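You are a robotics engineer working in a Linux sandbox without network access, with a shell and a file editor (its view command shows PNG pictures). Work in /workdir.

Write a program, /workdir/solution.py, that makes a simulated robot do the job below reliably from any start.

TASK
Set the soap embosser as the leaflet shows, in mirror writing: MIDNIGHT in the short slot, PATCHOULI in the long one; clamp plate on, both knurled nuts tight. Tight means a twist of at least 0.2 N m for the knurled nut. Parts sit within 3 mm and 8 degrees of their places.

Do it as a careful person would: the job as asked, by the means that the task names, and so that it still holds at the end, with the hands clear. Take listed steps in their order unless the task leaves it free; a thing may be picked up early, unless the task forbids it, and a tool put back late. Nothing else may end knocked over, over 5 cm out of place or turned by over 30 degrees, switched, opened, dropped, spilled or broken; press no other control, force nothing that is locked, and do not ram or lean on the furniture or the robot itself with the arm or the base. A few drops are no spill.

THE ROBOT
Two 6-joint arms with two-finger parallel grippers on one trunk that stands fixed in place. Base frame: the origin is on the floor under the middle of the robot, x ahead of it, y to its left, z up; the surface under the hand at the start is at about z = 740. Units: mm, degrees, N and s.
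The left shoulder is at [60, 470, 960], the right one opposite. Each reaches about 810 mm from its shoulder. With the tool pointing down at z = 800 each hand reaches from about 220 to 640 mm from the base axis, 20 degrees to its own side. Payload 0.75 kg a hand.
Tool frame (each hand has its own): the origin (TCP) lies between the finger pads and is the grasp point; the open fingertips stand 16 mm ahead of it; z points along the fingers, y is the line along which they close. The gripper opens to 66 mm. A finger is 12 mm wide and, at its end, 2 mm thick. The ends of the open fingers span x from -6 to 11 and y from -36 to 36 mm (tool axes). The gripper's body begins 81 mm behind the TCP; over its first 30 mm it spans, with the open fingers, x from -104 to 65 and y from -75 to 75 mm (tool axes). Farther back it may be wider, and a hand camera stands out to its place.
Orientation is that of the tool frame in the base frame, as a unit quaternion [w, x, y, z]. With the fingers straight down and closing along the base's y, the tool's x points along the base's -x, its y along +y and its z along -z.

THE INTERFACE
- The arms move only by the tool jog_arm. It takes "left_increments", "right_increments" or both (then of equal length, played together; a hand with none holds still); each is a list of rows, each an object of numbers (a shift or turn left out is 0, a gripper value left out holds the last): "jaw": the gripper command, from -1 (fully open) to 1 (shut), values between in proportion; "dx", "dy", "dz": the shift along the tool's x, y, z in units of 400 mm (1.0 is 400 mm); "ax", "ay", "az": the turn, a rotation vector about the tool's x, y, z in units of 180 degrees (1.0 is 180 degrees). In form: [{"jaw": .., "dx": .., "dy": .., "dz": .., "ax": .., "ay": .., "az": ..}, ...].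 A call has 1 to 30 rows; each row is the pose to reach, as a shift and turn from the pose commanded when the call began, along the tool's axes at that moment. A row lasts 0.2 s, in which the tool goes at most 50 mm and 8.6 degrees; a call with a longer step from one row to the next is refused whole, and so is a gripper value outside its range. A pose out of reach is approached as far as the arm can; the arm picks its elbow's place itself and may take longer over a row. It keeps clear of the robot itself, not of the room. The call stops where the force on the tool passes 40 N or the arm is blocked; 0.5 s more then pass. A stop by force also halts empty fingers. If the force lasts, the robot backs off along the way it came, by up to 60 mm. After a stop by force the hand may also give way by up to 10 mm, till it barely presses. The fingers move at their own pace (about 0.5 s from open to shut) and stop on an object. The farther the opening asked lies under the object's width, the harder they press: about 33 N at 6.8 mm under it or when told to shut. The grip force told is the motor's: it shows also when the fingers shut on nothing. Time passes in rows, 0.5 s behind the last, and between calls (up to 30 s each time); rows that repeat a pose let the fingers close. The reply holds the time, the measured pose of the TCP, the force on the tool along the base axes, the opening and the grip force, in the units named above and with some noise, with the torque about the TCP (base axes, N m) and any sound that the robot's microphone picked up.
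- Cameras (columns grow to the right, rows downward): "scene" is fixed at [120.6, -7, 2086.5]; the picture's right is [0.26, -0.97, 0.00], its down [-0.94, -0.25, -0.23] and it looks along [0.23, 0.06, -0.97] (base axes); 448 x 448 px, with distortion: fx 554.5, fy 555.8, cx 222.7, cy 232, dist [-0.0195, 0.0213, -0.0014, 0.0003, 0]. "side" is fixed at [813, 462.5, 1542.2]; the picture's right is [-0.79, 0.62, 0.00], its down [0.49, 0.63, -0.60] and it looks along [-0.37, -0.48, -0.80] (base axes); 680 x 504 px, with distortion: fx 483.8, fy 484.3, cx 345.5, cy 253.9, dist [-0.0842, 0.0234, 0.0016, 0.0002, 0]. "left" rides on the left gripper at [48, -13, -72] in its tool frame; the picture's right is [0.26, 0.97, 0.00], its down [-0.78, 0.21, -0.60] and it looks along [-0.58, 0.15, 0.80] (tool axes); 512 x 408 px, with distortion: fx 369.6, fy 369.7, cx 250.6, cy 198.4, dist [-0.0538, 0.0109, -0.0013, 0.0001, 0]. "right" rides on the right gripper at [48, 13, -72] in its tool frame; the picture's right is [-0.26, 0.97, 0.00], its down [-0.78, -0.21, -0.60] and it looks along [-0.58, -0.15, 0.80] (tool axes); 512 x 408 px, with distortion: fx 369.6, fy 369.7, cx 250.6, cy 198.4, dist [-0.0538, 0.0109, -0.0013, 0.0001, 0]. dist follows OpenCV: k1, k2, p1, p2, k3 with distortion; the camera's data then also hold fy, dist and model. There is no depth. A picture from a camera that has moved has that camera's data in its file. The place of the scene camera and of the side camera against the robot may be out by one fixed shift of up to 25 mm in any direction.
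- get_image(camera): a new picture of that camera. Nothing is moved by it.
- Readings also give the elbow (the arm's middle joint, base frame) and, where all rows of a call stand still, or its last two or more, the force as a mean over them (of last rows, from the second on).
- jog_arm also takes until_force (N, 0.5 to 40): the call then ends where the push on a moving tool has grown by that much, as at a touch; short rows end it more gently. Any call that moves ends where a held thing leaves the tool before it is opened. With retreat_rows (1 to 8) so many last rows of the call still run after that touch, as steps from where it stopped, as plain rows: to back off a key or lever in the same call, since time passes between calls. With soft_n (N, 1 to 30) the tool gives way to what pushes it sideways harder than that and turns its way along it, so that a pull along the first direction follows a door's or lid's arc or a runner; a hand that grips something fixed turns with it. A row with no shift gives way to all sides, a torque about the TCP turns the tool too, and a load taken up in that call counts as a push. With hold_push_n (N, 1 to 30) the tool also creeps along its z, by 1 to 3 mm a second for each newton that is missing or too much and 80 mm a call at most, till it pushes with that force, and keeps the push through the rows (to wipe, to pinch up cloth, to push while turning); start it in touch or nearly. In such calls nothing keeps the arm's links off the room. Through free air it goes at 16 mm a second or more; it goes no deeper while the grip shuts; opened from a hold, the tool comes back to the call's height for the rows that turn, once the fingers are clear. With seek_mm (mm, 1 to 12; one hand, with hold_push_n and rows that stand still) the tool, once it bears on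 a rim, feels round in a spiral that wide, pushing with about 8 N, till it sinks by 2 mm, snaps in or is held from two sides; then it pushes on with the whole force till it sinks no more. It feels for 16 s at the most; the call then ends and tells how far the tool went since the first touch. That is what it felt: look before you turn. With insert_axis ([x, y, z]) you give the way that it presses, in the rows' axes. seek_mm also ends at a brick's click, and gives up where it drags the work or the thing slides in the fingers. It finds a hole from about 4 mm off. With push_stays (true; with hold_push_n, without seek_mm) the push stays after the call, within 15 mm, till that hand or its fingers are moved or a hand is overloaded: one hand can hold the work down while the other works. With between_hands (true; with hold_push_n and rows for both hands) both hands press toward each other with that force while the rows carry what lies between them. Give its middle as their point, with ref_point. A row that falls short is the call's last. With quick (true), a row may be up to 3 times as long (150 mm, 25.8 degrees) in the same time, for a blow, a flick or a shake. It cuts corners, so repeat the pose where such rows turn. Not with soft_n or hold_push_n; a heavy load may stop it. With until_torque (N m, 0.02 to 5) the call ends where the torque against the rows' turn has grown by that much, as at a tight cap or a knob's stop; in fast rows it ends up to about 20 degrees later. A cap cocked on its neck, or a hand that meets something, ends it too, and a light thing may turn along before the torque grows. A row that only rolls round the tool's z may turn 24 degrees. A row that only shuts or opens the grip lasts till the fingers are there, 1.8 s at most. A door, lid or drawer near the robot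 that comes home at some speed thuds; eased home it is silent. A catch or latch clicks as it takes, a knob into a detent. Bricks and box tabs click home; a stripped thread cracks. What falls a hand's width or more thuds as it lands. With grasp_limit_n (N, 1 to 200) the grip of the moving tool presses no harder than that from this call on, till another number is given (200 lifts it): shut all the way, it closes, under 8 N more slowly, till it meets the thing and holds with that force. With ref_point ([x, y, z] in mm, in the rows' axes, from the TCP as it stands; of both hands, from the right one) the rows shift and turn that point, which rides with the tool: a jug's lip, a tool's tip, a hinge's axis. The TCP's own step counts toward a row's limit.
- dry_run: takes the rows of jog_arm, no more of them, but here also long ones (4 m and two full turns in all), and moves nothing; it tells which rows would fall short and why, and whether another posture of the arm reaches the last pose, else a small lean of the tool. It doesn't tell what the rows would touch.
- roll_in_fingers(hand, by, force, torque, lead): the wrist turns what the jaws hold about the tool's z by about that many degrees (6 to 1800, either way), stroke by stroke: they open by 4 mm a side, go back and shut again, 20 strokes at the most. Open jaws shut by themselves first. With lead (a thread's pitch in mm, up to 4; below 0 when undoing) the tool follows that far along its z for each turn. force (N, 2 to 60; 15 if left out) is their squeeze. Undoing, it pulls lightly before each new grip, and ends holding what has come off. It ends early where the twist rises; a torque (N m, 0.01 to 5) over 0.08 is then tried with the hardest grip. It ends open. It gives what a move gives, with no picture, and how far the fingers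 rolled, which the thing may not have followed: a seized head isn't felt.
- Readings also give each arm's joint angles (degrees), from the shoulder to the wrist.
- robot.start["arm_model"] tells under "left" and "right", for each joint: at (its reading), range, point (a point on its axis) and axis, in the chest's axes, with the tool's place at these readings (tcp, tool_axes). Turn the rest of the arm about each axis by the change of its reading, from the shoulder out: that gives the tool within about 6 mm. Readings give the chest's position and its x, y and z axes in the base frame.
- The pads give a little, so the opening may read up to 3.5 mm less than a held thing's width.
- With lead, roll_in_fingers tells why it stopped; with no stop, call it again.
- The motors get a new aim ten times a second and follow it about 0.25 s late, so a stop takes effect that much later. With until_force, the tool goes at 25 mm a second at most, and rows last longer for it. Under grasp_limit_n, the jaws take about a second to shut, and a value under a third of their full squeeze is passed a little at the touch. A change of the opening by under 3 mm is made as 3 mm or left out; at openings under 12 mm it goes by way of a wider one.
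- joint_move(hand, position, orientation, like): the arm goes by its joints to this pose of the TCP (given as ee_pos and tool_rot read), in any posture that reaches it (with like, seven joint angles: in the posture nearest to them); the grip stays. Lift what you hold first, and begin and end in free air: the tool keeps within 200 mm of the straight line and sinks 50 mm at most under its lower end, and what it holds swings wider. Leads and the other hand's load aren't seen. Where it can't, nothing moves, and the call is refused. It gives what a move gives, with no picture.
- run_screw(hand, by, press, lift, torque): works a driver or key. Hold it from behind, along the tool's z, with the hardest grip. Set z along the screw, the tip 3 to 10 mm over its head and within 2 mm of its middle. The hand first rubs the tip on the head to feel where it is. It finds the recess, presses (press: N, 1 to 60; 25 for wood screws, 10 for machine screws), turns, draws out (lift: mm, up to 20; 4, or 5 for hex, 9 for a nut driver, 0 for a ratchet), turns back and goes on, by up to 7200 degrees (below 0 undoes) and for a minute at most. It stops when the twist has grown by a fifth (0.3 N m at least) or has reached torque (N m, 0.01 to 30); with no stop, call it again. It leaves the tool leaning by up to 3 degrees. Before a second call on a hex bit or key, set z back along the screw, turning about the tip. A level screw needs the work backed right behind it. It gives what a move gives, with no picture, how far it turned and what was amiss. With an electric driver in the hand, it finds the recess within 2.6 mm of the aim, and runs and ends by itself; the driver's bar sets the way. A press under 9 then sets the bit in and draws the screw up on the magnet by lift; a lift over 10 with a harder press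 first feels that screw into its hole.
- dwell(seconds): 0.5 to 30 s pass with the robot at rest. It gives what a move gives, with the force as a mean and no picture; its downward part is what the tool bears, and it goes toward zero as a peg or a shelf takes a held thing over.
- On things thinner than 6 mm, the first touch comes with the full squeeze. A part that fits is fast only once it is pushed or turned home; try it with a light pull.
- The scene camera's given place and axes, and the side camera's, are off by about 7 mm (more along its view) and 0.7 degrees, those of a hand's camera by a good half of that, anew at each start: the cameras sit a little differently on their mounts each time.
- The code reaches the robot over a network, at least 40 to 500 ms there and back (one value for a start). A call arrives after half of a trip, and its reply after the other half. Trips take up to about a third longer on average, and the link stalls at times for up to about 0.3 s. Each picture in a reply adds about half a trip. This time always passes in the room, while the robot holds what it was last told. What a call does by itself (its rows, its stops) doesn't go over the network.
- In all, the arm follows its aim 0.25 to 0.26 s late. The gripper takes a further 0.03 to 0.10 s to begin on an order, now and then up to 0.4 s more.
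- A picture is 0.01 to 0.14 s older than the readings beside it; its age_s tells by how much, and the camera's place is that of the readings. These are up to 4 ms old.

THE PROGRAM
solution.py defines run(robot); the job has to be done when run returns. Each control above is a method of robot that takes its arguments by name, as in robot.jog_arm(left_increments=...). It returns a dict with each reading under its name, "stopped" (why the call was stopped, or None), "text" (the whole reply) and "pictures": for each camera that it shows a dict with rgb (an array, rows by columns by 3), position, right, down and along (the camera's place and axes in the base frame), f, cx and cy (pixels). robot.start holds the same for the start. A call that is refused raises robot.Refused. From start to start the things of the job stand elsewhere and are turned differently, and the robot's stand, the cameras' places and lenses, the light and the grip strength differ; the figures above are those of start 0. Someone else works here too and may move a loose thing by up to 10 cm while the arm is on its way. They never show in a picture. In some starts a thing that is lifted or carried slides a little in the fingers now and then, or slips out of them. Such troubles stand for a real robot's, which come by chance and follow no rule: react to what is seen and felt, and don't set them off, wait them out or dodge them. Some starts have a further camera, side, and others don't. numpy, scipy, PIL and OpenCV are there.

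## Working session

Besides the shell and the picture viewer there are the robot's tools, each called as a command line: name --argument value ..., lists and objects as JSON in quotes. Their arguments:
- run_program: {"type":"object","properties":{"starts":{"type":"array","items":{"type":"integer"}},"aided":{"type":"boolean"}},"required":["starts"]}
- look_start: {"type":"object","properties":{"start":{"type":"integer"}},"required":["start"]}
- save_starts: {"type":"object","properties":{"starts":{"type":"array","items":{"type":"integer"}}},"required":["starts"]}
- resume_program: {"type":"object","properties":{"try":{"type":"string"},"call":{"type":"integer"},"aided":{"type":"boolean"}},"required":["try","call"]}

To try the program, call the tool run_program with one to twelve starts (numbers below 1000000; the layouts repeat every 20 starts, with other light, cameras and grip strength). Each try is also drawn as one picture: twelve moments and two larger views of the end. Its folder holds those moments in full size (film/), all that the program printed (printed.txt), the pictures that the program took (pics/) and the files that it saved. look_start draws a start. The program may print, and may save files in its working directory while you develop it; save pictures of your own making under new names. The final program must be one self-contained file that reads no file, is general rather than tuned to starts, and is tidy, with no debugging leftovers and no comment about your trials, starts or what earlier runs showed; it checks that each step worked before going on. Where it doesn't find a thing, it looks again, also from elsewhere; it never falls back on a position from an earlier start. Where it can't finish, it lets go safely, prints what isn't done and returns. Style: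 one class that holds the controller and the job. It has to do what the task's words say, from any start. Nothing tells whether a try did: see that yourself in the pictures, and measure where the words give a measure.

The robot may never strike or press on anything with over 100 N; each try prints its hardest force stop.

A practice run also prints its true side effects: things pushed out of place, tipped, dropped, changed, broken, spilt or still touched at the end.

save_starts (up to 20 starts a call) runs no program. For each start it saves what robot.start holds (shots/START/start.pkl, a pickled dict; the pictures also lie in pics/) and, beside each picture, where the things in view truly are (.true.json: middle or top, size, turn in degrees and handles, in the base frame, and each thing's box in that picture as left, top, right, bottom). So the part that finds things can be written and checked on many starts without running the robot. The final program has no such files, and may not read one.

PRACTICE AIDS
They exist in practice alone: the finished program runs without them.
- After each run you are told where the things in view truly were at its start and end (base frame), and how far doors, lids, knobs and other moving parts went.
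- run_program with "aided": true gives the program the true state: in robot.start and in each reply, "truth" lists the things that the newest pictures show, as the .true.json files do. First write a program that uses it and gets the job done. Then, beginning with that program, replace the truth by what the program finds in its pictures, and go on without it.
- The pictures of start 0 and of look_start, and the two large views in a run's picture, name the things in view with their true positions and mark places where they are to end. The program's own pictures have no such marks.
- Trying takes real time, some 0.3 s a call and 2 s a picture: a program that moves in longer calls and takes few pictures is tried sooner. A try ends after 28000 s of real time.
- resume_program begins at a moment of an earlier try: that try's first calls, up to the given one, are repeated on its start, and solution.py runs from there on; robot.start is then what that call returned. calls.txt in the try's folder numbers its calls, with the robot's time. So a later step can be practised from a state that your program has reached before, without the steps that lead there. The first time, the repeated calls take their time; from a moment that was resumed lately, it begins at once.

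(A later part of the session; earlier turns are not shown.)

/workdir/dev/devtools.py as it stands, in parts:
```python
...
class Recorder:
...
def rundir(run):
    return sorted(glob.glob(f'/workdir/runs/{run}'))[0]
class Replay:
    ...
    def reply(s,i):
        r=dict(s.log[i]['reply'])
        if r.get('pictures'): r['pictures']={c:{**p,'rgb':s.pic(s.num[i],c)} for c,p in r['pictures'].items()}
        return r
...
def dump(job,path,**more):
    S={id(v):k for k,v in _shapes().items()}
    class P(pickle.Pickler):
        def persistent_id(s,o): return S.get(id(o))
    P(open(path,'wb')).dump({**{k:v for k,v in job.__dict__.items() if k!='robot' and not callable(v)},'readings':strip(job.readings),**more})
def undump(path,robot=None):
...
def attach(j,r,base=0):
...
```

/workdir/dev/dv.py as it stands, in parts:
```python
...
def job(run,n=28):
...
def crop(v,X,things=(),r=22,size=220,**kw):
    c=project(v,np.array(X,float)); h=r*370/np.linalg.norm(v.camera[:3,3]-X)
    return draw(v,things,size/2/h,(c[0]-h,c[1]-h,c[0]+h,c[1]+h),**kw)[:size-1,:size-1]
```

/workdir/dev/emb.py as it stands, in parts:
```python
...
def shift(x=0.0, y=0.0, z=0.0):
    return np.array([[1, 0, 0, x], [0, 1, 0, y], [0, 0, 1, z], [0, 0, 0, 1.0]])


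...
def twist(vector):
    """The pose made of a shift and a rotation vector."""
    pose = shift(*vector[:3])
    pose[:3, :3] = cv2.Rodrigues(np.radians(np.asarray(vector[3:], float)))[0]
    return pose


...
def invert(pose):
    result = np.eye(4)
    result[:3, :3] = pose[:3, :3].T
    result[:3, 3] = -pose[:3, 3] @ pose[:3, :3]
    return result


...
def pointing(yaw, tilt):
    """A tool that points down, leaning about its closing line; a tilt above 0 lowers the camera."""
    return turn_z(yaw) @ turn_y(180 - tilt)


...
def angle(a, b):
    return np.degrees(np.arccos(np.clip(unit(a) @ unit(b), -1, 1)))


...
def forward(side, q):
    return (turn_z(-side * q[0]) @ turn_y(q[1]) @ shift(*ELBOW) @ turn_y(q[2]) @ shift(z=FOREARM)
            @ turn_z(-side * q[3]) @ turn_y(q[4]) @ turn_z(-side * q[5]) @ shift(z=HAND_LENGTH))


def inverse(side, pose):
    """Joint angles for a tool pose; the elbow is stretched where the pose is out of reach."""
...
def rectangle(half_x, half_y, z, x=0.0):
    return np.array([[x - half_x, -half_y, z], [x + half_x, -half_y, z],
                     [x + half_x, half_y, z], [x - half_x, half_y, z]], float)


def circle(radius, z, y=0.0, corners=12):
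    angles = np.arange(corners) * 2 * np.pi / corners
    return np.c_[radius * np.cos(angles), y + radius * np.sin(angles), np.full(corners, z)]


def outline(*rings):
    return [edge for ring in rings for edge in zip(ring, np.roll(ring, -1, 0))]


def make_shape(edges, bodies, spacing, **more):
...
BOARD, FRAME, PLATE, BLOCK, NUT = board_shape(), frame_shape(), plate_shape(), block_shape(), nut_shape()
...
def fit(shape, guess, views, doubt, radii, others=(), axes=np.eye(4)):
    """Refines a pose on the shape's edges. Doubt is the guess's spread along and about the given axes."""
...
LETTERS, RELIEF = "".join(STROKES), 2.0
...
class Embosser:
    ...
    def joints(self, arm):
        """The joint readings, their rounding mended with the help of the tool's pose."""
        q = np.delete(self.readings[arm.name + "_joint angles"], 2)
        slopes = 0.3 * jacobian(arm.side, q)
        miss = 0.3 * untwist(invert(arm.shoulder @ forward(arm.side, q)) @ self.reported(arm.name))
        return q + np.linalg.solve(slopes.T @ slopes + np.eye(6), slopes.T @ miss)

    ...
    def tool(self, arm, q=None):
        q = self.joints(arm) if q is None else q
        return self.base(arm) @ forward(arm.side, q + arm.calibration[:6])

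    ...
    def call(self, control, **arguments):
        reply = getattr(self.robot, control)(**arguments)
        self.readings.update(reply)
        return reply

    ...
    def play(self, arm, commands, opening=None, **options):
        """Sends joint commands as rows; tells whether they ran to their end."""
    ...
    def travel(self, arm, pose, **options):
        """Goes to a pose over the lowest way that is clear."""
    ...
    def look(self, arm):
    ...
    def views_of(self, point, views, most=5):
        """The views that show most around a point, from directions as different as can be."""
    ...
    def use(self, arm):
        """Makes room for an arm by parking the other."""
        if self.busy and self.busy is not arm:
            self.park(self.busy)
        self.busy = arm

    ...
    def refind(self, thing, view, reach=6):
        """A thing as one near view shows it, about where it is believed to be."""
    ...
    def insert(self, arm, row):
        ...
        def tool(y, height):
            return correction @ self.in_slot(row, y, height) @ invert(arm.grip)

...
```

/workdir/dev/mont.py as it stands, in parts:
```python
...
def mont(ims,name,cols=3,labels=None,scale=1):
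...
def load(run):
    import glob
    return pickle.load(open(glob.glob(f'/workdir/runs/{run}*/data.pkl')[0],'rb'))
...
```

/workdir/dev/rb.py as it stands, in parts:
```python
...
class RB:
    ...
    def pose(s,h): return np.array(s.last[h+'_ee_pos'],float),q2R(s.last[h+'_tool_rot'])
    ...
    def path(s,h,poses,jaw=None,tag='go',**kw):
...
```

View /workdir/v/a.png

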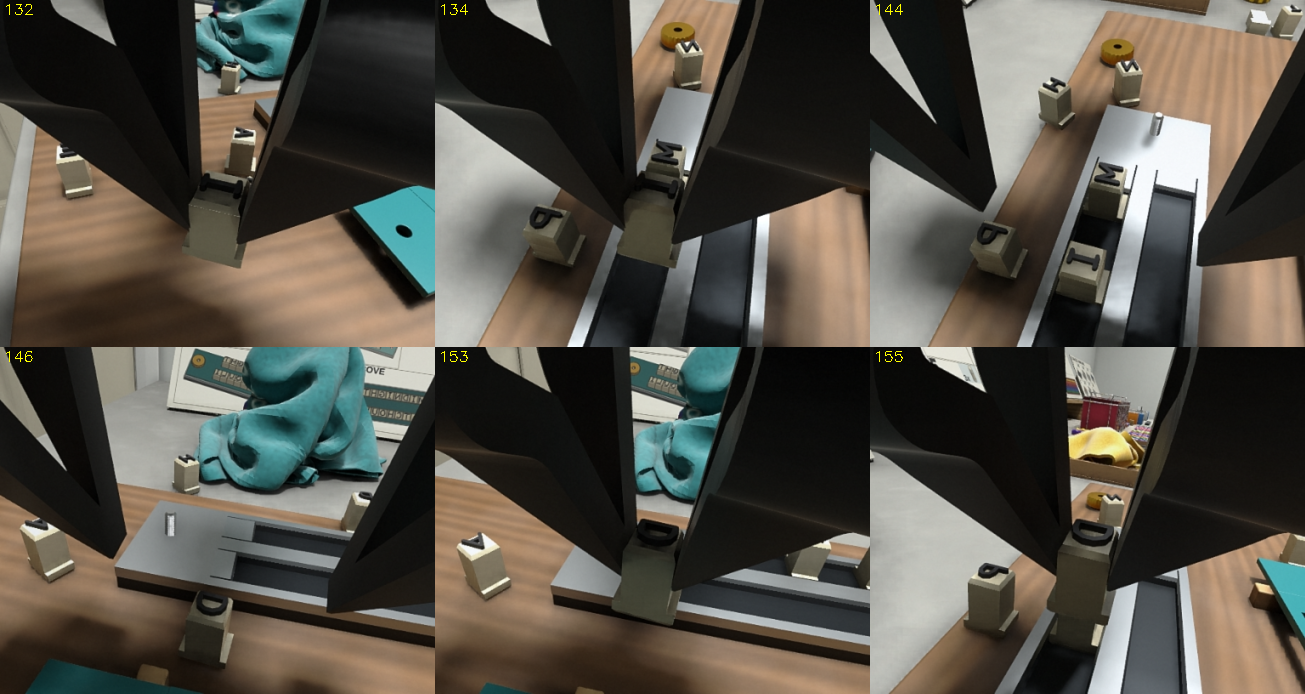

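```bash
cd /workdir; cat > dev/jl.py <<'E'
import sys; sys.path.insert(0,'/workdir/dev')
from dv import *
def trace(run,first=0):
    "per call: arm, command joints at the end, all row commands, measured joints"
    r=Replay.__new__(Replay); d=pickle.load(open(rundir(run)+'/log.pkl','rb'))
    j=undump(sorted(glob.glob(rundir(run)+'/ck_*.pkl'),key=lambda f:int(f.split('_')[-1][:-4]))[0]); cmd={}; out=[]
    if d.get('base'): cmd={n:a.command for n,a in j.arms.items()}
    for i,l in enumerate(d['log']):
        j.readings.update(l['reply']); kw=l['kw']
        if l['name']=='joint_move':
            a=j.arms[kw['hand']]; w,x,y,z=kw['orientation']; P=shift(*kw['position']); P[:3,:3]=Rotation.from_quat([x,y,z,w]).as_matrix(); cmd[a.name]=inverse(a.side,invert(a.shoulder)@P); rows=[cmd[a.name]]
        elif l['name']=='jog_arm':
            n='left' if 'left_increments' in kw else 'right'; a=j.arms[n]; P=forward(a.side,cmd[n])
            rows=[inverse(a.side,P@twist(np.array([w[k] for k in ('dx','dy','dz','ax','ay','az')])*[400,400,400,180,180,180])) for w in kw[n+'_increments']]; cmd[n]=rows[-1]
        else: continue
        out.append(Record(i=i+1+d.get('base',0),arm=a,rows=np.array(rows),cmd=cmd[a.name],q=j.joints(a),why=l['why'],t=l['reply']['t'],f=l['reply'][a.name+'_contact_force'],tq=l['reply'][a.name+'_wrist_torque'],op=l['reply'][a.name+'_opening']))
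    return out
def show(T,lo,hi):
    F=lambda a:' '.join('%5.2f'%x for x in a)
    for p,c in zip(T,T[1:]):
        if lo<=c.i<=hi and p.arm is c.arm: print(c.i,c.why[-2][:6].ljust(6),'%2d'%len(c.rows),'dc',F((c.cmd-p.cmd).clip(-9.9,9.9)),'|dq',F((c.q-p.q).clip(-9.9,9.9)),'|lag',F(c.q-c.cmd))
if __name__=='__main__':
    T=trace(sys.argv[1]); show(T,int(sys.argv[2]),int(sys.argv[3])); print([t.q for t in T if t.i<=int(sys.argv[3])][-1])
E
python3 dev/jl.py 007_start3 118 127;python3 dev/jl.py 007_start1 154 164; python3 dev/jl.py 007_start1 108 119
```

```text
118 drive  11 dc -9.90  2.84  0.06  9.90  9.90 -9.90 |dq -9.90  0.54  0.15  9.90  9.90 -9.90 |lag -0.03  0.14  0.92 -0.43 -0.36  0.09
120 drive   1 dc  0.77  0.09  0.43  1.20  1.14 -0.31 |dq  0.58  0.29  0.33  1.49  1.09 -0.70 |lag -0.23  0.34  0.82 -0.14 -0.41 -0.31
121 drive   1 dc -0.33 -1.67 -0.09 -0.45 -0.68  0.47 |dq  0.01 -0.18  0.04 -0.29 -0.42  0.31 |lag  0.12  1.82  0.96  0.03 -0.15 -0.47
122 drive   7 dc  0.00  4.17 -0.72  0.00 -1.65 -1.02 |dq -0.01  2.66 -0.86 -0.21 -0.99 -0.41 |lag  0.11  0.31  0.82 -0.18  0.51  0.14
123 drive   1 dc  0.00  0.06 -0.00 -0.00 -0.53 -0.24 |dq -0.01  0.38 -0.04  0.04 -0.81 -0.09 |lag  0.10  0.64  0.79 -0.15  0.23  0.29
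124 drive   1 dc  0.00 -1.39 -0.11  0.18  1.04 -0.28 |dq -0.09  0.05 -0.17  0.07  0.54 -0.41 |lag  0.01  2.07  0.73 -0.26 -0.27  0.16
125 drive   1 dc  0.00  0.06 -0.06  0.24  0.08  0.68 |dq -0.05 -0.04  0.00  0.12  0.17  0.20 |lag -0.04  1.97  0.79 -0.39 -0.17 -0.31
126 drive   1 dc -0.00  0.00 -0.05  0.20 -0.48 -0.67 |dq  0.00 -0.01 -0.18  0.00  0.02  0.10 |lag -0.04  1.96  0.66 -0.59  0.33  0.46
127 drive   9 dc  0.32  1.92  0.62  0.37 -1.32 -0.92 |dq -0.00  0.19 -0.22  0.89 -1.42 -1.60 |lag -0.37  0.23 -0.18 -0.06  0.24 -0.23
[ 33.11  55.64  58.61  34.01  53.82 -73.69]
154 drive  19 dc -9.90  9.90 -9.90  9.90  9.90 -9.90 |dq -9.90  9.90 -9.90  9.90  9.90 -9.90 |lag  0.32  0.47  0.53 -0.57 -0.10  0.63
156 drive   1 dc  0.55 -1.17 -0.81  0.14 -0.43 -0.00 |dq  0.04  0.07 -0.52  0.50 -0.10 -0.41 |lag -0.19  1.71  0.82 -0.20  0.24  0.22
157 drive   1 dc  0.00  0.00 -0.00 -0.46  0.75  0.80 |dq  0.10 -0.01  0.00 -0.29  0.20  0.21 |lag -0.09  1.70  0.82 -0.02 -0.31 -0.38
158 drive   7 dc  0.66  4.34 -1.76 -2.43 -1.24  1.97 |dq  0.46  3.11 -1.69 -2.52 -0.50  2.00 |lag -0.28  0.47  0.89 -0.11  0.43 -0.35
159 drive   1 dc  0.05 -0.00  0.00  0.34 -0.21 -1.15 |dq -0.00  0.05 -0.00  0.10 -0.32 -0.40 |lag -0.33  0.51  0.88 -0.35  0.32  0.40
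160 drive   1 dc  0.00  0.00  0.00  0.22  0.75  0.89 |dq  0.02  0.12 -0.03  0.31  0.41  0.00 |lag -0.31  0.64  0.86 -0.27 -0.01 -0.49
161 drive   1 dc -0.00 -1.18 -0.09  0.00 -0.53  0.09 |dq  0.08  0.02 -0.11  0.10 -0.32  0.30 |lag -0.24  1.84  0.84 -0.17  0.19 -0.28
162 drive   1 dc -0.61 -0.10  0.00 -0.33  0.38 -0.00 |dq -0.04 -0.05 -0.05 -0.31  0.03 -0.01 |lag  0.33  1.89  0.79 -0.15 -0.15 -0.29
163 drive   1 dc  0.00 -0.01 -0.00  0.00  0.17  0.03 |dq -0.16 -0.01 -0.04  0.09  0.17  0.00 |lag  0.17  1.89  0.75 -0.06 -0.15 -0.32
164 drive  10 dc  0.70  2.28  0.40  0.48 -1.34 -1.37 |dq  0.13  0.30  0.00  0.41 -1.30 -0.70 |lag -0.40 -0.08  0.35 -0.13 -0.11  0.35
[ 30.19  48.26  72.21  31.9   46.82 -84.3 ]
108 drive  11 dc -9.90  0.58  1.39  9.90  9.90 -9.90 |dq -9.90 -0.96 -0.26  9.90  9.90 -9.90 |lag  0.07  0.86 -0.81 -0.68  0.97  0.83
110 drive   1 dc  0.00  0.34  0.18  1.78  0.61 -1.14 |dq  0.00  0.31  0.23  2.00  0.02 -1.60 |lag  0.07  0.83 -0.76 -0.46  0.38  0.37
111 drive   1 dc -0.20  0.14  0.11  0.54  0.21 -0.44 |dq -0.00  0.12  0.29  0.39  0.18 -0.10 |lag  0.27  0.81 -0.58 -0.61  0.35  0.71
112 drive   5 dc -1.69  0.75  5.75  9.08 -7.71 -9.90 |dq -1.57  0.55  6.38  9.21 -8.10 -9.90 |lag  0.38  0.61  0.05 -0.48 -0.03  0.36
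113 drive   1 dc -0.05 -1.32  0.00  0.00  0.55 -0.00 |dq -0.09 -0.01  0.03 -0.10  0.73 -0.01 |lag  0.34  1.92  0.08 -0.58  0.15  0.35
114 drive   1 dc  0.00  0.01 -0.72  0.17 -0.20 -0.08 |dq  0.00 -0.04 -0.13  0.10 -0.14  0.00 |lag  0.34  1.87  0.68 -0.65  0.21  0.44
115 drive   1 dc  0.00 -0.00  0.00  0.09 -0.16  0.00 |dq -0.01 -0.04 -0.18  0.20 -0.07 -0.09 |lag  0.33  1.83  0.50 -0.54  0.29  0.34
116 drive   1 dc -0.00  1.31 -0.00 -0.48  0.20  0.76 |dq -0.00  0.08 -0.01 -0.10 -0.20  0.09 |lag  0.33  0.60  0.49 -0.16 -0.11 -0.32
117 drive   1 dc  0.00  0.00  0.00 -0.07  0.28  0.10 |dq -0.02  0.13  0.00 -0.00  0.18  0.01 |lag  0.31  0.74  0.49 -0.09 -0.20 -0.42
118 drive   4 dc  0.00  1.17 -0.59  0.68 -0.74 -1.23 |dq -0.21  1.09 -0.89  0.20  0.41 -0.30 |lag  0.10  0.66  0.19 -0.58  0.94  0.51
119 drive   5 dc  1.11  0.47 -1.07 -0.81  0.27  1.69 |dq  0.14  0.27 -0.51 -0.08 -0.29  0.41 |lag -0.87  0.47  0.75  0.14  0.38 -0.77
[ 34.    54.33  63.22  34.01  47.34 -80.78]
```

```bash
cd /workdir; export OMP_NUM_THREADS=1; for r in runs/005*; do cp $r/state.pkl $r/ck_63.pkl; done; cat > t.py <<'E'
import sys; sys.path.insert(0,'dev')
from jl import *
def lever(side,q):
    "height lost per radian of each joint, for the hand's middle"
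    z=lambda q:(forward(side,q)@shift(z=-110))[2,3]
    return np.array([z(q)-z(q+s) for s in .01*np.eye(6)])/np.radians(.01)/100
D=[]
for k,run in enumerate(sorted(glob.glob('runs/00[57]*'))):
    T=trace(run[5:]); last={}
    for c in T:
        p=last.get(c.arm.name); last[c.arm.name]=c
        if p is None or len(c.rows)<3 or len(c.rows)==30 or c.why[-1]!='play' and 'drive' not in c.why or c.i>118: continue
        R=np.vstack([p.cmd,c.rows]); v=R[-2]-R[-3]; 
        D.append((k,c.arm.side,lever(c.arm.side,c.q),v,c.q-c.cmd,c.q-p.q))
k,side,L,V,lag,dq=[np.array(a) for a in zip(*D)]
import matplotlib; matplotlib.use('Agg'); import matplotlib.pyplot as plt
fig,ax=plt.subplots(2,6,figsize=(15,6))
for j in range(6):
    ok=(abs(dq[:,j])>3)&(np.sign(V[:,j])==np.sign(dq[:,j]))
    x=L[ok,j] if j in (1,2,3,4) else k[ok]+.2*side[ok]
    ax[0,j].scatter(x,lag[ok,j],c=V[ok,j].clip(-3,3),s=7,cmap='jet'); ax[0,j].set_title(f'J{j+1}')
    d=np.sign(V[ok,j]); A=np.c_[L[ok,j],d*0+1,-d]; co=np.linalg.lstsq(A,lag[ok,j],rcond=None)[0]; print(j+1,co,(lag[ok,j]-A@co).std().round(2))
    ax[1,j].scatter(V[ok,j],lag[ok,j]-A[:,:2]@co[:2],c=k[ok],s=7,cmap='tab20')
plt.tight_layout(); plt.savefig('v/a.png',dpi=85)
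E
python3 t.py
```

```text
Traceback (most recent call last):
  File "/workdir/t.py", line 16, in <module>
    import matplotlib; matplotlib.use('Agg'); import matplotlib.pyplot as plt
    ^^^^^^^^^^^^^^^^^
ModuleNotFoundError: No module named 'matplotlib'
```

View /workdir/v/a.png

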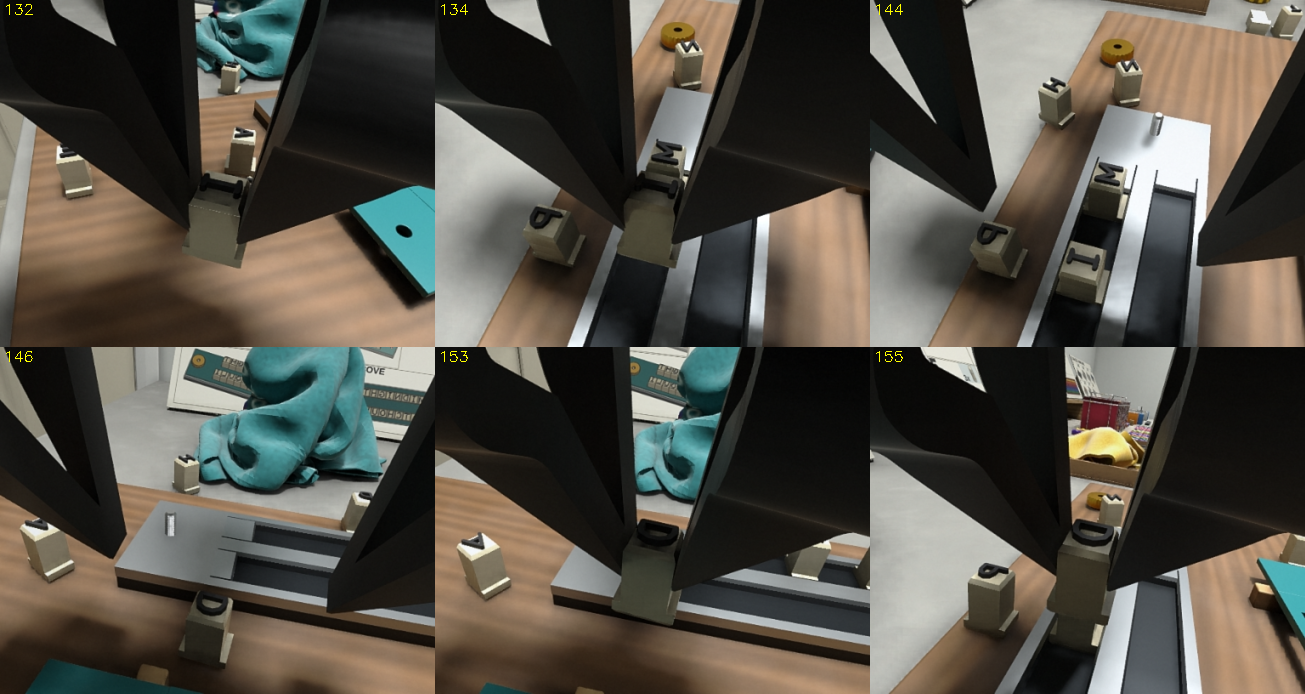

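```bash
cd /workdir; export OMP_NUM_THREADS=1; cat >> dev/dv.py <<'E'
def scat(x,y,c=None,title='',size=(210,260),yl=None):
    x=np.asarray(x,float); y=np.asarray(y,float); W,H=size; im=np.full((H,W,3),255,np.uint8)
    x0,x1=x.min()-1e-6,x.max()+1e-6; y0,y1=yl or (y.min()-1e-6,y.max()+1e-6)
    c=np.zeros(len(x)) if c is None else np.asarray(c,float); col=cv2.applyColorMap(np.uint8(255*(c-c.min())/(np.ptp(c)+1e-9))[:,None],cv2.COLORMAP_JET)[:,0]
    Y=lambda b:int(H-16-(b-y0)/(y1-y0)*(H-34))
    cv2.line(im,(0,Y(0)),(W,Y(0)),(200,200,200))
    for a,b,k in zip(x,y,col): cv2.circle(im,(int(6+(a-x0)/(x1-x0)*(W-12)),Y(b)),1,k.tolist(),-1)
    cv2.putText(im,'%s y %.1f..%.1f'%(title,y0,y1),(3,12),0,.4,(0,0,0)); cv2.putText(im,'x %.1f..%.1f'%(x0,x1),(3,H-3),0,.4,(0,0,0)); im[:,-1]=0; im[-1]=0
    return im
E
python3 - <<'E'
s=open('t.py').read(); i=s.index('import matplotlib')
s=s[:i]+'''a=[];b=[]
for j in range(6):
    ok=(abs(dq[:,j])>3)&(np.sign(V[:,j])==np.sign(dq[:,j]))
    x=L[ok,j] if j in (1,2,3,4) else k[ok]+.2*side[ok]
    a.append(scat(x,lag[ok,j],V[ok,j].clip(-3,3),f'J{j+1}'))
    d=np.sign(V[ok,j]); A=np.c_[L[ok,j],d*0+1,-d]; co=np.linalg.lstsq(A,lag[ok,j],rcond=None)[0]; print(j+1,co,(lag[ok,j]-A@co).std().round(2))
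    b.append(scat(V[ok,j],lag[ok,j]-A[:,:2]@co[:2],k[ok],'vs speed'))
mont(a+b,'v/a.png',6)
'''
open('t.py','w').write(s)
E
python3 t.py
```

```text
1 [0.   0.07 0.17] 0.19
2 [ 0.31 -0.33  0.72] 0.34
3 [0.1  0.18 0.41] 0.6
4 [ 0.35 -0.02  0.15] 0.13
5 [ 0.05 -0.    0.11] 0.38
6 [ 0.   -0.    0.34] 0.21
```

View /workdir/v/a.png

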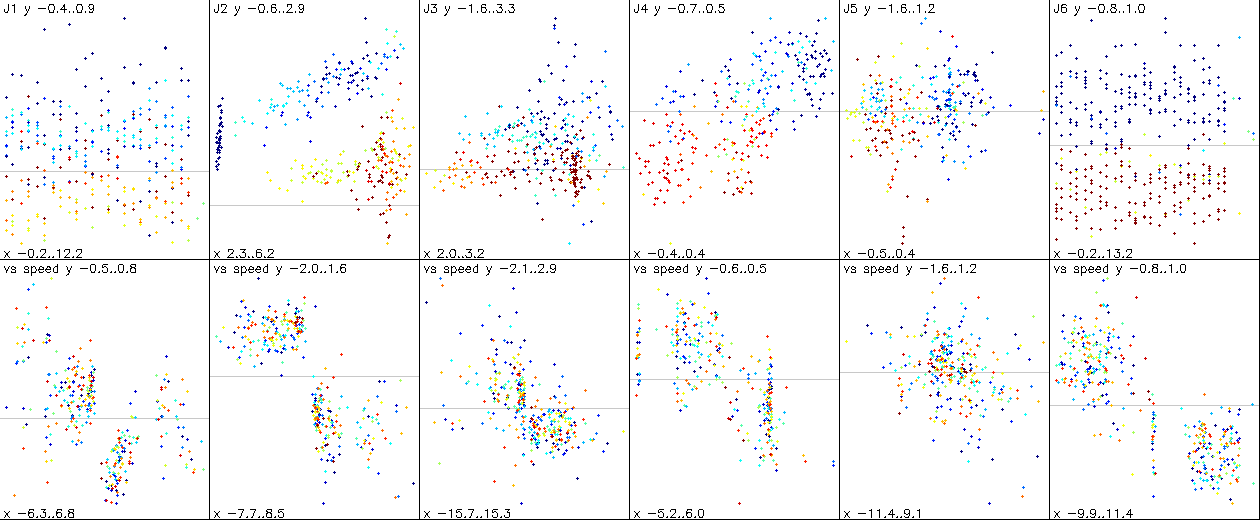

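```bash
cd /workdir; export OMP_NUM_THREADS=1; cat > t.py <<'E'
import sys; sys.path.insert(0,'dev')
from jl import *
import jl
def lever(side,q):
    z=lambda q:(forward(side,q)@shift(z=-110))[2,3]
    return np.array([z(q)-z(q+s) for s in .01*np.eye(6)])/np.radians(.01)/100
tw=twist
for dec in (9,4,3):
  jl.twist=lambda v: tw(np.round(v/[400,400,400,180,180,180],dec)*[400,400,400,180,180,180])
  D=[]
  for k,run in enumerate(sorted(glob.glob('runs/00[57]*'))):
    T=trace(run[5:]); last={}; n={}
    for c in T:
        p=last.get(c.arm.name); last[c.arm.name]=c; n[c.arm.name]=n.get(c.arm.name,0)+1
        if p is None or len(c.rows)<3 or len(c.rows)==30 or 'drive' not in c.why or c.i>78: continue
        R=np.vstack([p.cmd,c.rows]); v=R[-2]-R[-3]; 
        D.append((k*2+(c.arm.side>0),n[c.arm.name],lever(c.arm.side,c.q),v,c.q-c.cmd,c.q-p.q,c.q))
  k,n,L,V,lag,dq,q=[np.array(a) for a in zip(*D)]; o=[]
  for j in range(6):
    ok=(abs(dq[:,j])>3)&(np.sign(V[:,j])==np.sign(dq[:,j]))&(q[:,2]>50)
    d=np.sign(V[ok,j]); A=np.c_[L[ok,j],d*0+1,-d,d*L[ok,j],V[ok,j]]; co=np.linalg.lstsq(A,lag[ok,j],rcond=None)[0]; e=lag[ok,j]-A@co
    same=k[ok][1:]==k[ok][:-1]
    o.append('J%d sd %.2f early %.2f ac %.2f'%(j+1,e.std(),e[n[ok]<5].std(),np.corrcoef(e[1:][same],e[:-1][same])[0,1]))
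  print(dec,*o,sep=' | ')
E
python3 t.py; python3 - <<'E'
import pickle
d=pickle.load(open('/workdir/runs/007_start3/log.pkl','rb')); print(d['log'][124]['reply']['text'][:700]); print(d['log'][124]['kw'])
E
```

```text
9 | J1 sd 0.21 early 0.28 ac 0.01 | J2 sd 0.22 early 0.23 ac 0.10 | J3 sd 0.34 early 0.38 ac 0.10 | J4 sd 0.13 early 0.02 ac -0.10 | J5 sd 0.27 early 0.29 ac 0.10 | J6 sd 0.23 early 0.30 ac 0.12
4 | J1 sd 0.21 early 0.28 ac 0.01 | J2 sd 0.22 early 0.23 ac 0.09 | J3 sd 0.34 early 0.39 ac 0.10 | J4 sd 0.13 early 0.02 ac -0.10 | J5 sd 0.27 early 0.29 ac 0.10 | J6 sd 0.23 early 0.30 ac 0.12
3 | J1 sd 0.21 early 0.28 ac 0.07 | J2 sd 0.30 early 0.25 ac 0.38 | J3 sd 0.44 early 0.41 ac 0.38 | J4 sd 0.17 early 0.09 ac 0.25 | J5 sd 0.33 early 0.31 ac 0.30 | J6 sd 0.27 early 0.31 ac 0.39
t: 283.1
left_ee_pos: [514.3, 66.7, 784.1]
left_tool_rot: [0.165, 0.673, 0.692, -0.205]
left_contact_force: [-0.2, 0.5, -2.5]
left_wrist_torque: [-0.04, -0.11, -0.03]
left_opening: 13.0
left_grasp_force: 32.5
left_joint angles: [33.1, 55.5, 0.0, 59.0, 33.1, 55.2, -72.2]
left_elbow: [295.0, 315.9, 1081.2]
right_ee_pos: [299.1, -488.9, 991.1]
right_tool_rot: [0.013, -0.012, 1.0, -0.008]
right_contact_force: [0.7, 0.2, 1.0]
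right_wrist_torque: [-0.01, -0.02, 0.02]
right_opening: 65.9
right_grasp_force: 0.0
right_joint angles: [-3.9, -22.0, 0.0, 125.5, -0.8, 75.0, -5.1]
right_elbow: [3.0, -466.0, 1260.0]
left joints allow a turn about the tool's z of: [100.0, -240.0]
chest position: [-0.0, -0.1,
{'left_increments': [{'dx': -0.001313711132473827, 'dy': -0.0008026596769268224, 'dz': 0.000634733349704959, 'ax': 0.0007170564213791077, 'ay': -0.0009376816967736138, 'az': -0.004541623868781389, 'jaw': 1.0}]}
```

```bash
cd /workdir; cat > solution.py <<'E'
import sys; sys.path.insert(0,'/workdir/dev')
import emb, devtools, pickle, traceback
from emb import *
def run(robot):
    r=devtools.Recorder(robot); j=devtools.undump('/workdir/runs/007_start1/ck_79.pkl',r); devtools.attach(j,r,79)
    a=j.arms['left']; j.use(a); a.opening=12
    j.travel(a,j.frame.pose@shift(16,0,70)@pointing(-90,25)); out=[]
    def go(tag,cmds):
        j.play(a,cmds); out.append((tag,a.command.copy(),j.joints(a),j.tool(a)))
    S=np.array([1,1,-1,1,1,1.])
    for k in range(6): go('hold1',[a.command])
    for k in range(3): go('hold15',[a.command]*15)
    for sg in (1,-1):
        for k in range(14): go('s%d'%sg,[a.command+sg*.3*S])
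    for sg in (1,-1):
        for k in range(8): go('r%d'%sg,list(np.linspace(a.command,a.command+sg*.6*S,4)[1:])+[a.command+sg*.6*S]*2)
    c=a.command+np.array([.3,.7,-.5,.3,.3,.4])
    for k in range(6): go('mid',[c])
    for k in range(3):
        j.call('dwell',seconds=3); out.append(('dwell',a.command.copy(),j.joints(a),j.tool(a)))
    for k in range(6):
        for sg in (1,-1):
            go('dith',[c+sg*(-1)**i*S*np.array([1,1.6,1.3,1,1,1])*f for i,f in enumerate((.8,.65,.5,.4,.3,.2,.1,0)) for _ in range(2)])
    pickle.dump(out,open('exp.pkl','wb'))
E
```

```text
(no output)
```

resume_program --try "007_start1" --call 79

```text
start 1: the program ran to its end; ended at 325 s after 76 calls; force stops 0; side effects: none; picture: runs/008_start1/film.png
truly, at the start (base frame, mm): clamp plate middle [392.0, 106.0, 762.0], turned -90.0 degrees; letter m block middle [370.0, -79.0, 762.0], turned 105.0 degrees; letter i block middle [315.0, 70.0, 747.0], turned -85.0 degrees; letter d block middle [448.0, 173.0, 762.0], turned -4.0 degrees; letter n block middle [528.0, -39.0, 762.0], turned 30.0 degrees; letter i block middle [393.0, 305.0, 762.0], turned 145.0 degrees; letter g block middle [432.0, 274.0, 762.0], turned -67.0 degrees; letter h block middle [567.0, -5.0, 762.0], turned -109.0 degrees; letter t block middle [382.0, -45.0, 762.0], turned -180.0 degrees; letter p block middle [558.0, 95.0, 762.0], turned -90.0 degrees; letter a block middle [475.0, 259.0, 762.0], turned 153.0 degrees; letter t block middle [402.0, -194.0, 754.0], turned 20.0 degrees; letter c block middle [346.0, 354.0, 762.0], turned -145.0 degrees; letter h block middle [592.0, 220.0, 754.0], turned -39.0 degrees; letter o block middle [337.0, -11.0, 762.0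], turned -139.0 degrees; letter u block middle [337.0, -151.0, 762.0], turned -116.0 degrees
truly, at the end (base frame, mm): clamp plate middle [392.0, 106.0, 762.0], turned -90.0 degrees; letter m block middle [370.0, -79.0, 762.0], turned 105.0 degrees; letter i block middle [315.0, 70.0, 747.0], turned -85.0 degrees; letter d block middle [448.0, 173.0, 762.0], turned -4.0 degrees; letter n block middle [528.0, -39.0, 762.0], turned 30.0 degrees; letter i block middle [393.0, 305.0, 762.0], turned 145.0 degrees; letter g block middle [432.0, 274.0, 762.0], turned -67.0 degrees; letter h block middle [567.0, -5.0, 762.0], turned -109.0 degrees; letter t block middle [382.0, -45.0, 762.0], turned -180.0 degrees; letter p block middle [558.0, 95.0, 762.0], turned -90.0 degrees; letter a block middle [475.0, 259.0, 762.0], turned 153.0 degrees; letter t block middle [402.0, -194.0, 754.0], turned 20.0 degrees; letter c block middle [346.0, 354.0, 762.0], turned -145.0 degrees; letter h block middle [592.0, 220.0, 754.0], turned -39.0 degrees; letter o block middle [337.0, -11.0, 762.0], turned -139.0 degrees; letter u block middle [337.0, -151.0, 762.0], turned -116.0 degrees
```

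```bash
cd /workdir; python3 - <<'E'
import sys; sys.path.insert(0,'dev')
from dv import *
o=pickle.load(open(rundir('008*')+'/exp.pkl','rb')); lag=np.array([q-c for _,c,q,_ in o]); tags=[t[0] for t in o]; u=sorted(set(tags),key=tags.index)
c=[u.index(t)%2+u.index(t)/9 for t in tags]; print([(t,tags.index(t)) for t in u])
E=np.array([(forward(1,q)-forward(1,cm))[:3,3] for _,cm,q,_ in o])
mont([scat(range(len(o)),lag[:,k],c,f'J{k+1}',(430,200)) for k in range(6)]+[scat(range(len(o)),E[:,k],c,'xyz'[k],(430,200)) for k in range(3)],'v/a.png',3)
for t in u:
    m=np.array([x==t for x in tags]); n=m.sum(); s=slice(n//2-1 if t[0] in 'sr' else 0,None); print(t.ljust(7),lag[m][s].mean(0),lag[m][s].std(0),E[m][s].std(0))
E
```

```text
[('hold1', 0), ('hold15', 6), ('s1', 9), ('s-1', 23), ('r1', 37), ('r-1', 45), ('mid', 53), ('dwell', 59), ('dith', 62)]
hold1   [ 0.08  0.55  0.95 -0.38  0.05  0.21] [0.01 0.02 0.05 0.03 0.03 0.01] [0.11 0.1  0.08]
hold15  [ 0.09  0.68  0.75 -0.29  0.06  0.2 ] [0.   0.03 0.04 0.   0.01 0.  ] [0.1  0.09 0.1 ]
s1      [-0.21  0.57  0.88 -0.44 -0.05 -0.26] [0.08 0.09 0.2  0.15 0.23 0.16] [0.64 0.33 0.5 ]
s-1     [ 0.27  2.29  0.   -0.13  0.29  0.38] [0.07 0.2  0.37 0.13 0.25 0.19] [0.69 0.57 0.53]
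r1      [-0.21  0.72  0.67 -0.5   0.15 -0.25] [0.04 0.1  0.23 0.11 0.24 0.17] [0.22 0.32 0.69]
r-1     [ 0.14  2.36 -0.08  0.    0.34  0.2 ] [0.03 0.11 0.22 0.06 0.22 0.07] [0.34 0.56 0.1 ]
mid     [-0.13  1.74  0.24 -0.39  0.17 -0.18] [0.01 0.02 0.01 0.   0.   0.  ] [0.04 0.05 0.17]
dwell   [-0.06  1.6   0.31 -0.49  0.16 -0.09] [0.02 0.04 0.01 0.   0.01 0.  ] [0.1  0.13 0.32]
dith    [-0.01  1.38  0.38 -0.21  0.18 -0.02] [0.08 0.19 0.21 0.1  0.26 0.2 ] [1.12 0.6  1.92]
```

View /workdir/v/a.png

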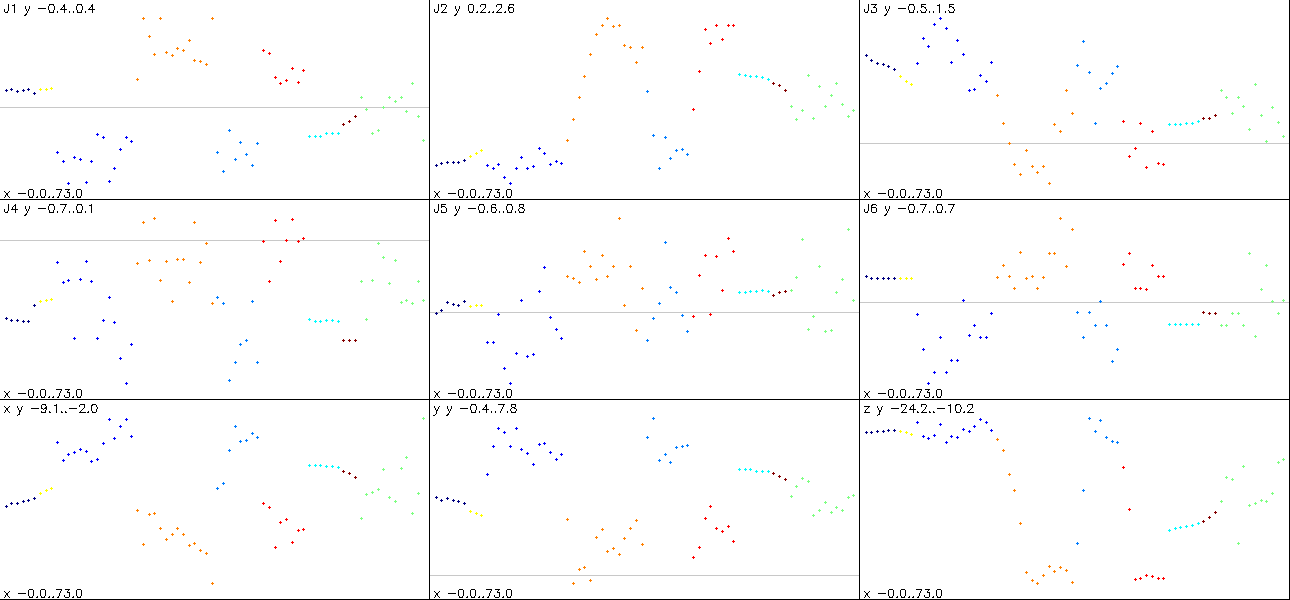

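```bash
cd /workdir; cat >> dev/dv.py <<'E'
def viewat(run,call,ck=None):
    "the view that a recorded try took at a call"
    r=Replay(run); base=r.data.get('base',0); cks=sorted(int(f.split('_')[-1][:-4]) for f in glob.glob(r.dir+'/ck_*.pkl'))
    j=undump(r.dir+'/ck_%d.pkl'%(ck or max([c for c in cks if c<call] or cks[:1])))
    for l in r.log[:call-base]: j.readings.update(l['reply'])
    j.robot=Record(get_image=lambda camera:r.reply(call-base-1))
    return j,j.look(j.arms[r.log[call-base-1]['kw']['camera']])
def bright(im): return (255*(im/max(np.percentile(im,99),1)).clip(0,1)**.6).astype(np.uint8)
E
cat > t.py <<'E'
import sys; sys.path.insert(0,'dev')
from dv import *
ims=[]
for run,call,L in (('007_start1',125,'I'),('007_start1',132,'I'),('007_start1',146,'D'),('007_start1',153,'D')):
    j,v=viewat(run,call); t=[t for t in j.loose if t.shape is BLOCK and t.letters is not None and LETTERS[t.letters.max(1).argmax()]==L][0]
    if call in (125,146): f=j.refind(t,v); X=f.pose[:3,3]; pose=f.pose
    else:
        jj,w=viewat(run,call-2+0) if 0 else (None,None)
        r=Replay(run); j.readings.update(r.log[call-3]['reply']); G=invert(j.tool(v.arm))@pose
        f=Record(shape=BLOCK,pose=j.tool(v.arm,v.joints)@G); X=f.pose[:3,3]; print(G[:3])
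    ims.append(bright(crop(v,X,[],r=18,size=330,mask=False))); ims.append(bright(crop(v,X,[f],r=18,size=330)))
mont(ims,'v/a.png',4)
E
python3 t.py
```

```text
[[ 0.97  0.01 -0.23  5.63]
 [ 0.01 -1.    0.    0.6 ]
 [-0.23 -0.   -0.97 16.27]]
[[-0.94 -0.   -0.35  5.83]
 [ 0.    1.   -0.01  1.66]
 [ 0.35 -0.01 -0.94 15.31]]
```

View /workdir/v/a.png

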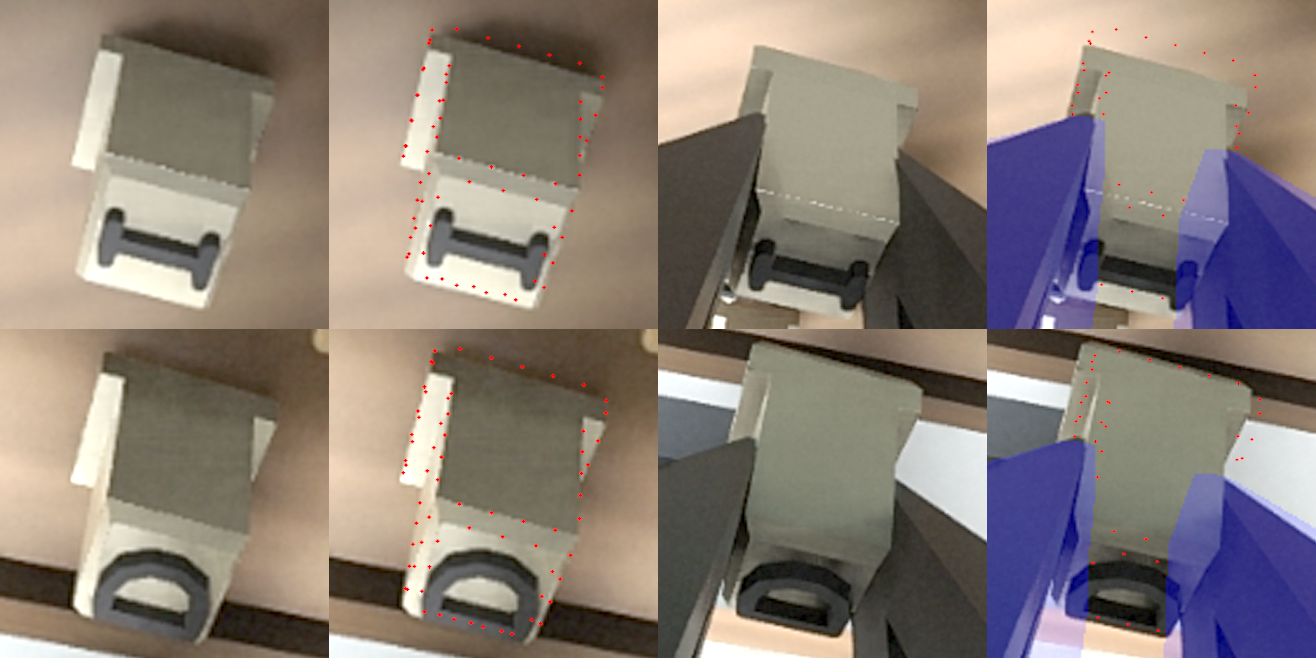

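```bash
cd /workdir; export OMP_NUM_THREADS=1; cat > t.py <<'E'
import sys; sys.path.insert(0,'dev')
from dv import *
def blk(p):
    bu,bv,foot,fh,H,bh,ins=p; lo=-13.25
    sole,instep=rectangle(bu,foot,lo),rectangle(bu,foot,lo+fh); ankle,sh=rectangle(bu,bv,lo+fh),rectangle(bu,bv,lo+H-bh); cr=rectangle(bu-ins,bv-ins,lo+H)
    return make_shape(outline(sole,sh,cr)+outline(instep,ankle)[::2]+[*zip(sole,instep),*zip(ankle,sh)],[(sole,instep),(ankle,sh,cr)],2.5)
def nut(p):
    R,head,H,rc,rb=p
    top,bottom=circle(R,4.5,corners=28),circle(R,4.5-head,corners=28); neck,sole=[circle(rc,z,corners=14) for z in (4.5-head,4.5-H)]
    return make_shape(outline(top,bottom,sole,circle(rb,4.5,corners=10)),[(top,bottom),(neck,sole)],3.5)
mode=sys.argv[1]; data=[]
for run in ['005_start0','005_start2','005_start7','005_start13','005_start16']+(['005_start9','005_start14','005_start19'] if mode=='n' else []):
    j=job(run); s=undump(j.robot.dir+'/state.pkl')
    for t in s.loose:
        if (t.shape is NUT)==(mode=='n'):
            vs=j.views_of(t.pose[:3,3],j.views)
            if len(vs)>=3: data.append((t.pose,vs,1))
    for v in j.views: v.red=v.yellow=None
if mode=='b':
  data=data[::2]
  for run,call,L in (('007_start1',125,'I'),('007_start1',146,'D'),('007_start1',81,'M'),('007_start3',88,'M')):
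    j,v=viewat(run,call); t=[t for t in j.loose if t.shape is BLOCK and t.letters is not None and LETTERS[t.letters.max(1).argmax()]==L][0]
    data.append((j.refind(t,v).pose,[v],4))
mk,p=(nut,np.array([12.6,9,13,7.5,3])) if mode=='n' else (blk,np.array([7,7,9.4,6,26.5,2.5,1.]))
def ev(p):
    sh=mk(p); F=[fit(sh,P,vs,[1,1,1,2,2,3],(3,2,2)) for P,vs,w in data]; ev.F=F
    return np.average([f.score for f in F],weights=[w for *_,w in data])
for step in (.6,.6,.3,.15):
    for k in range(len(p)):
        xs=np.array([-2,-1,0,1,2])*step*(.3 if mode=='b' and k<3 else 1); ys=[ev(p+np.eye(len(p))[k]*x) for x in xs]; p[k]+=xs[np.argmax(ys)]
    print(mode,len(data),p,round(ev(p),3),flush=True)
if mode=='n': print([(round(f.pose[2,3],1),round(angle(f.pose[:3,2],[0,0,1]))) for f in ev.F])
else: print(np.round(sorted(f.pose[2,3] for f in ev.F if f.pose[2,2]>.9),1))
E
python3 t.py b > o1.txt 2>&1 & python3 t.py n > o2.txt 2>&1; wait; cat o1.txt o2.txt
```

```text
b 47 [ 7.    7.    9.58  4.8  27.1   2.5   1.  ] 0.69
b 47 [ 7.    7.    9.58  5.4  27.1   1.9   1.  ] 0.697
b 47 [ 7.    7.    9.58  5.7  27.1   1.9   0.7 ] 0.7
b 47 [ 6.91  7.04  9.54  5.7  27.1   2.2   0.7 ] 0.711
[753.4 753.5 753.6 753.6 753.8 753.9 754.  754.1 754.3 760.5 760.8 760.9 761.2 761.3 761.3 761.3 761.4 761.5 761.5 761.6 761.6 761.7 761.7 761.7 761.7 761.7 761.7 761.8 761.8 761.8 761.9 761.9 761.9
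 762.  762.  762.  762.1 762.2 762.6]
n 15 [12.6  8.4 11.8  7.5  3. ] 0.748
n 15 [12.6  8.4 11.8  7.5  3. ] 0.748
n 15 [12.3  9.  11.8  7.5  3.3] 0.771
n 15 [12.45  8.7  11.65  7.8   3.3 ] 0.776
[(np.float64(755.7), 1), (np.float64(755.4), 1), (np.float64(747.9), 1), (np.float64(750.2), 20), (np.float64(748.1), 2), (np.float64(752.1), 46), (np.float64(755.3), 1), (np.float64(751.9), 46), (np.float64(755.7), 1), (np.float64(755.3), 0), (np.float64(752.4), 48), (np.float64(755.7), 1), (np.float64(749.6), 18), (np.float64(755.7), 0), (np.float64(747.7), 1)]
```

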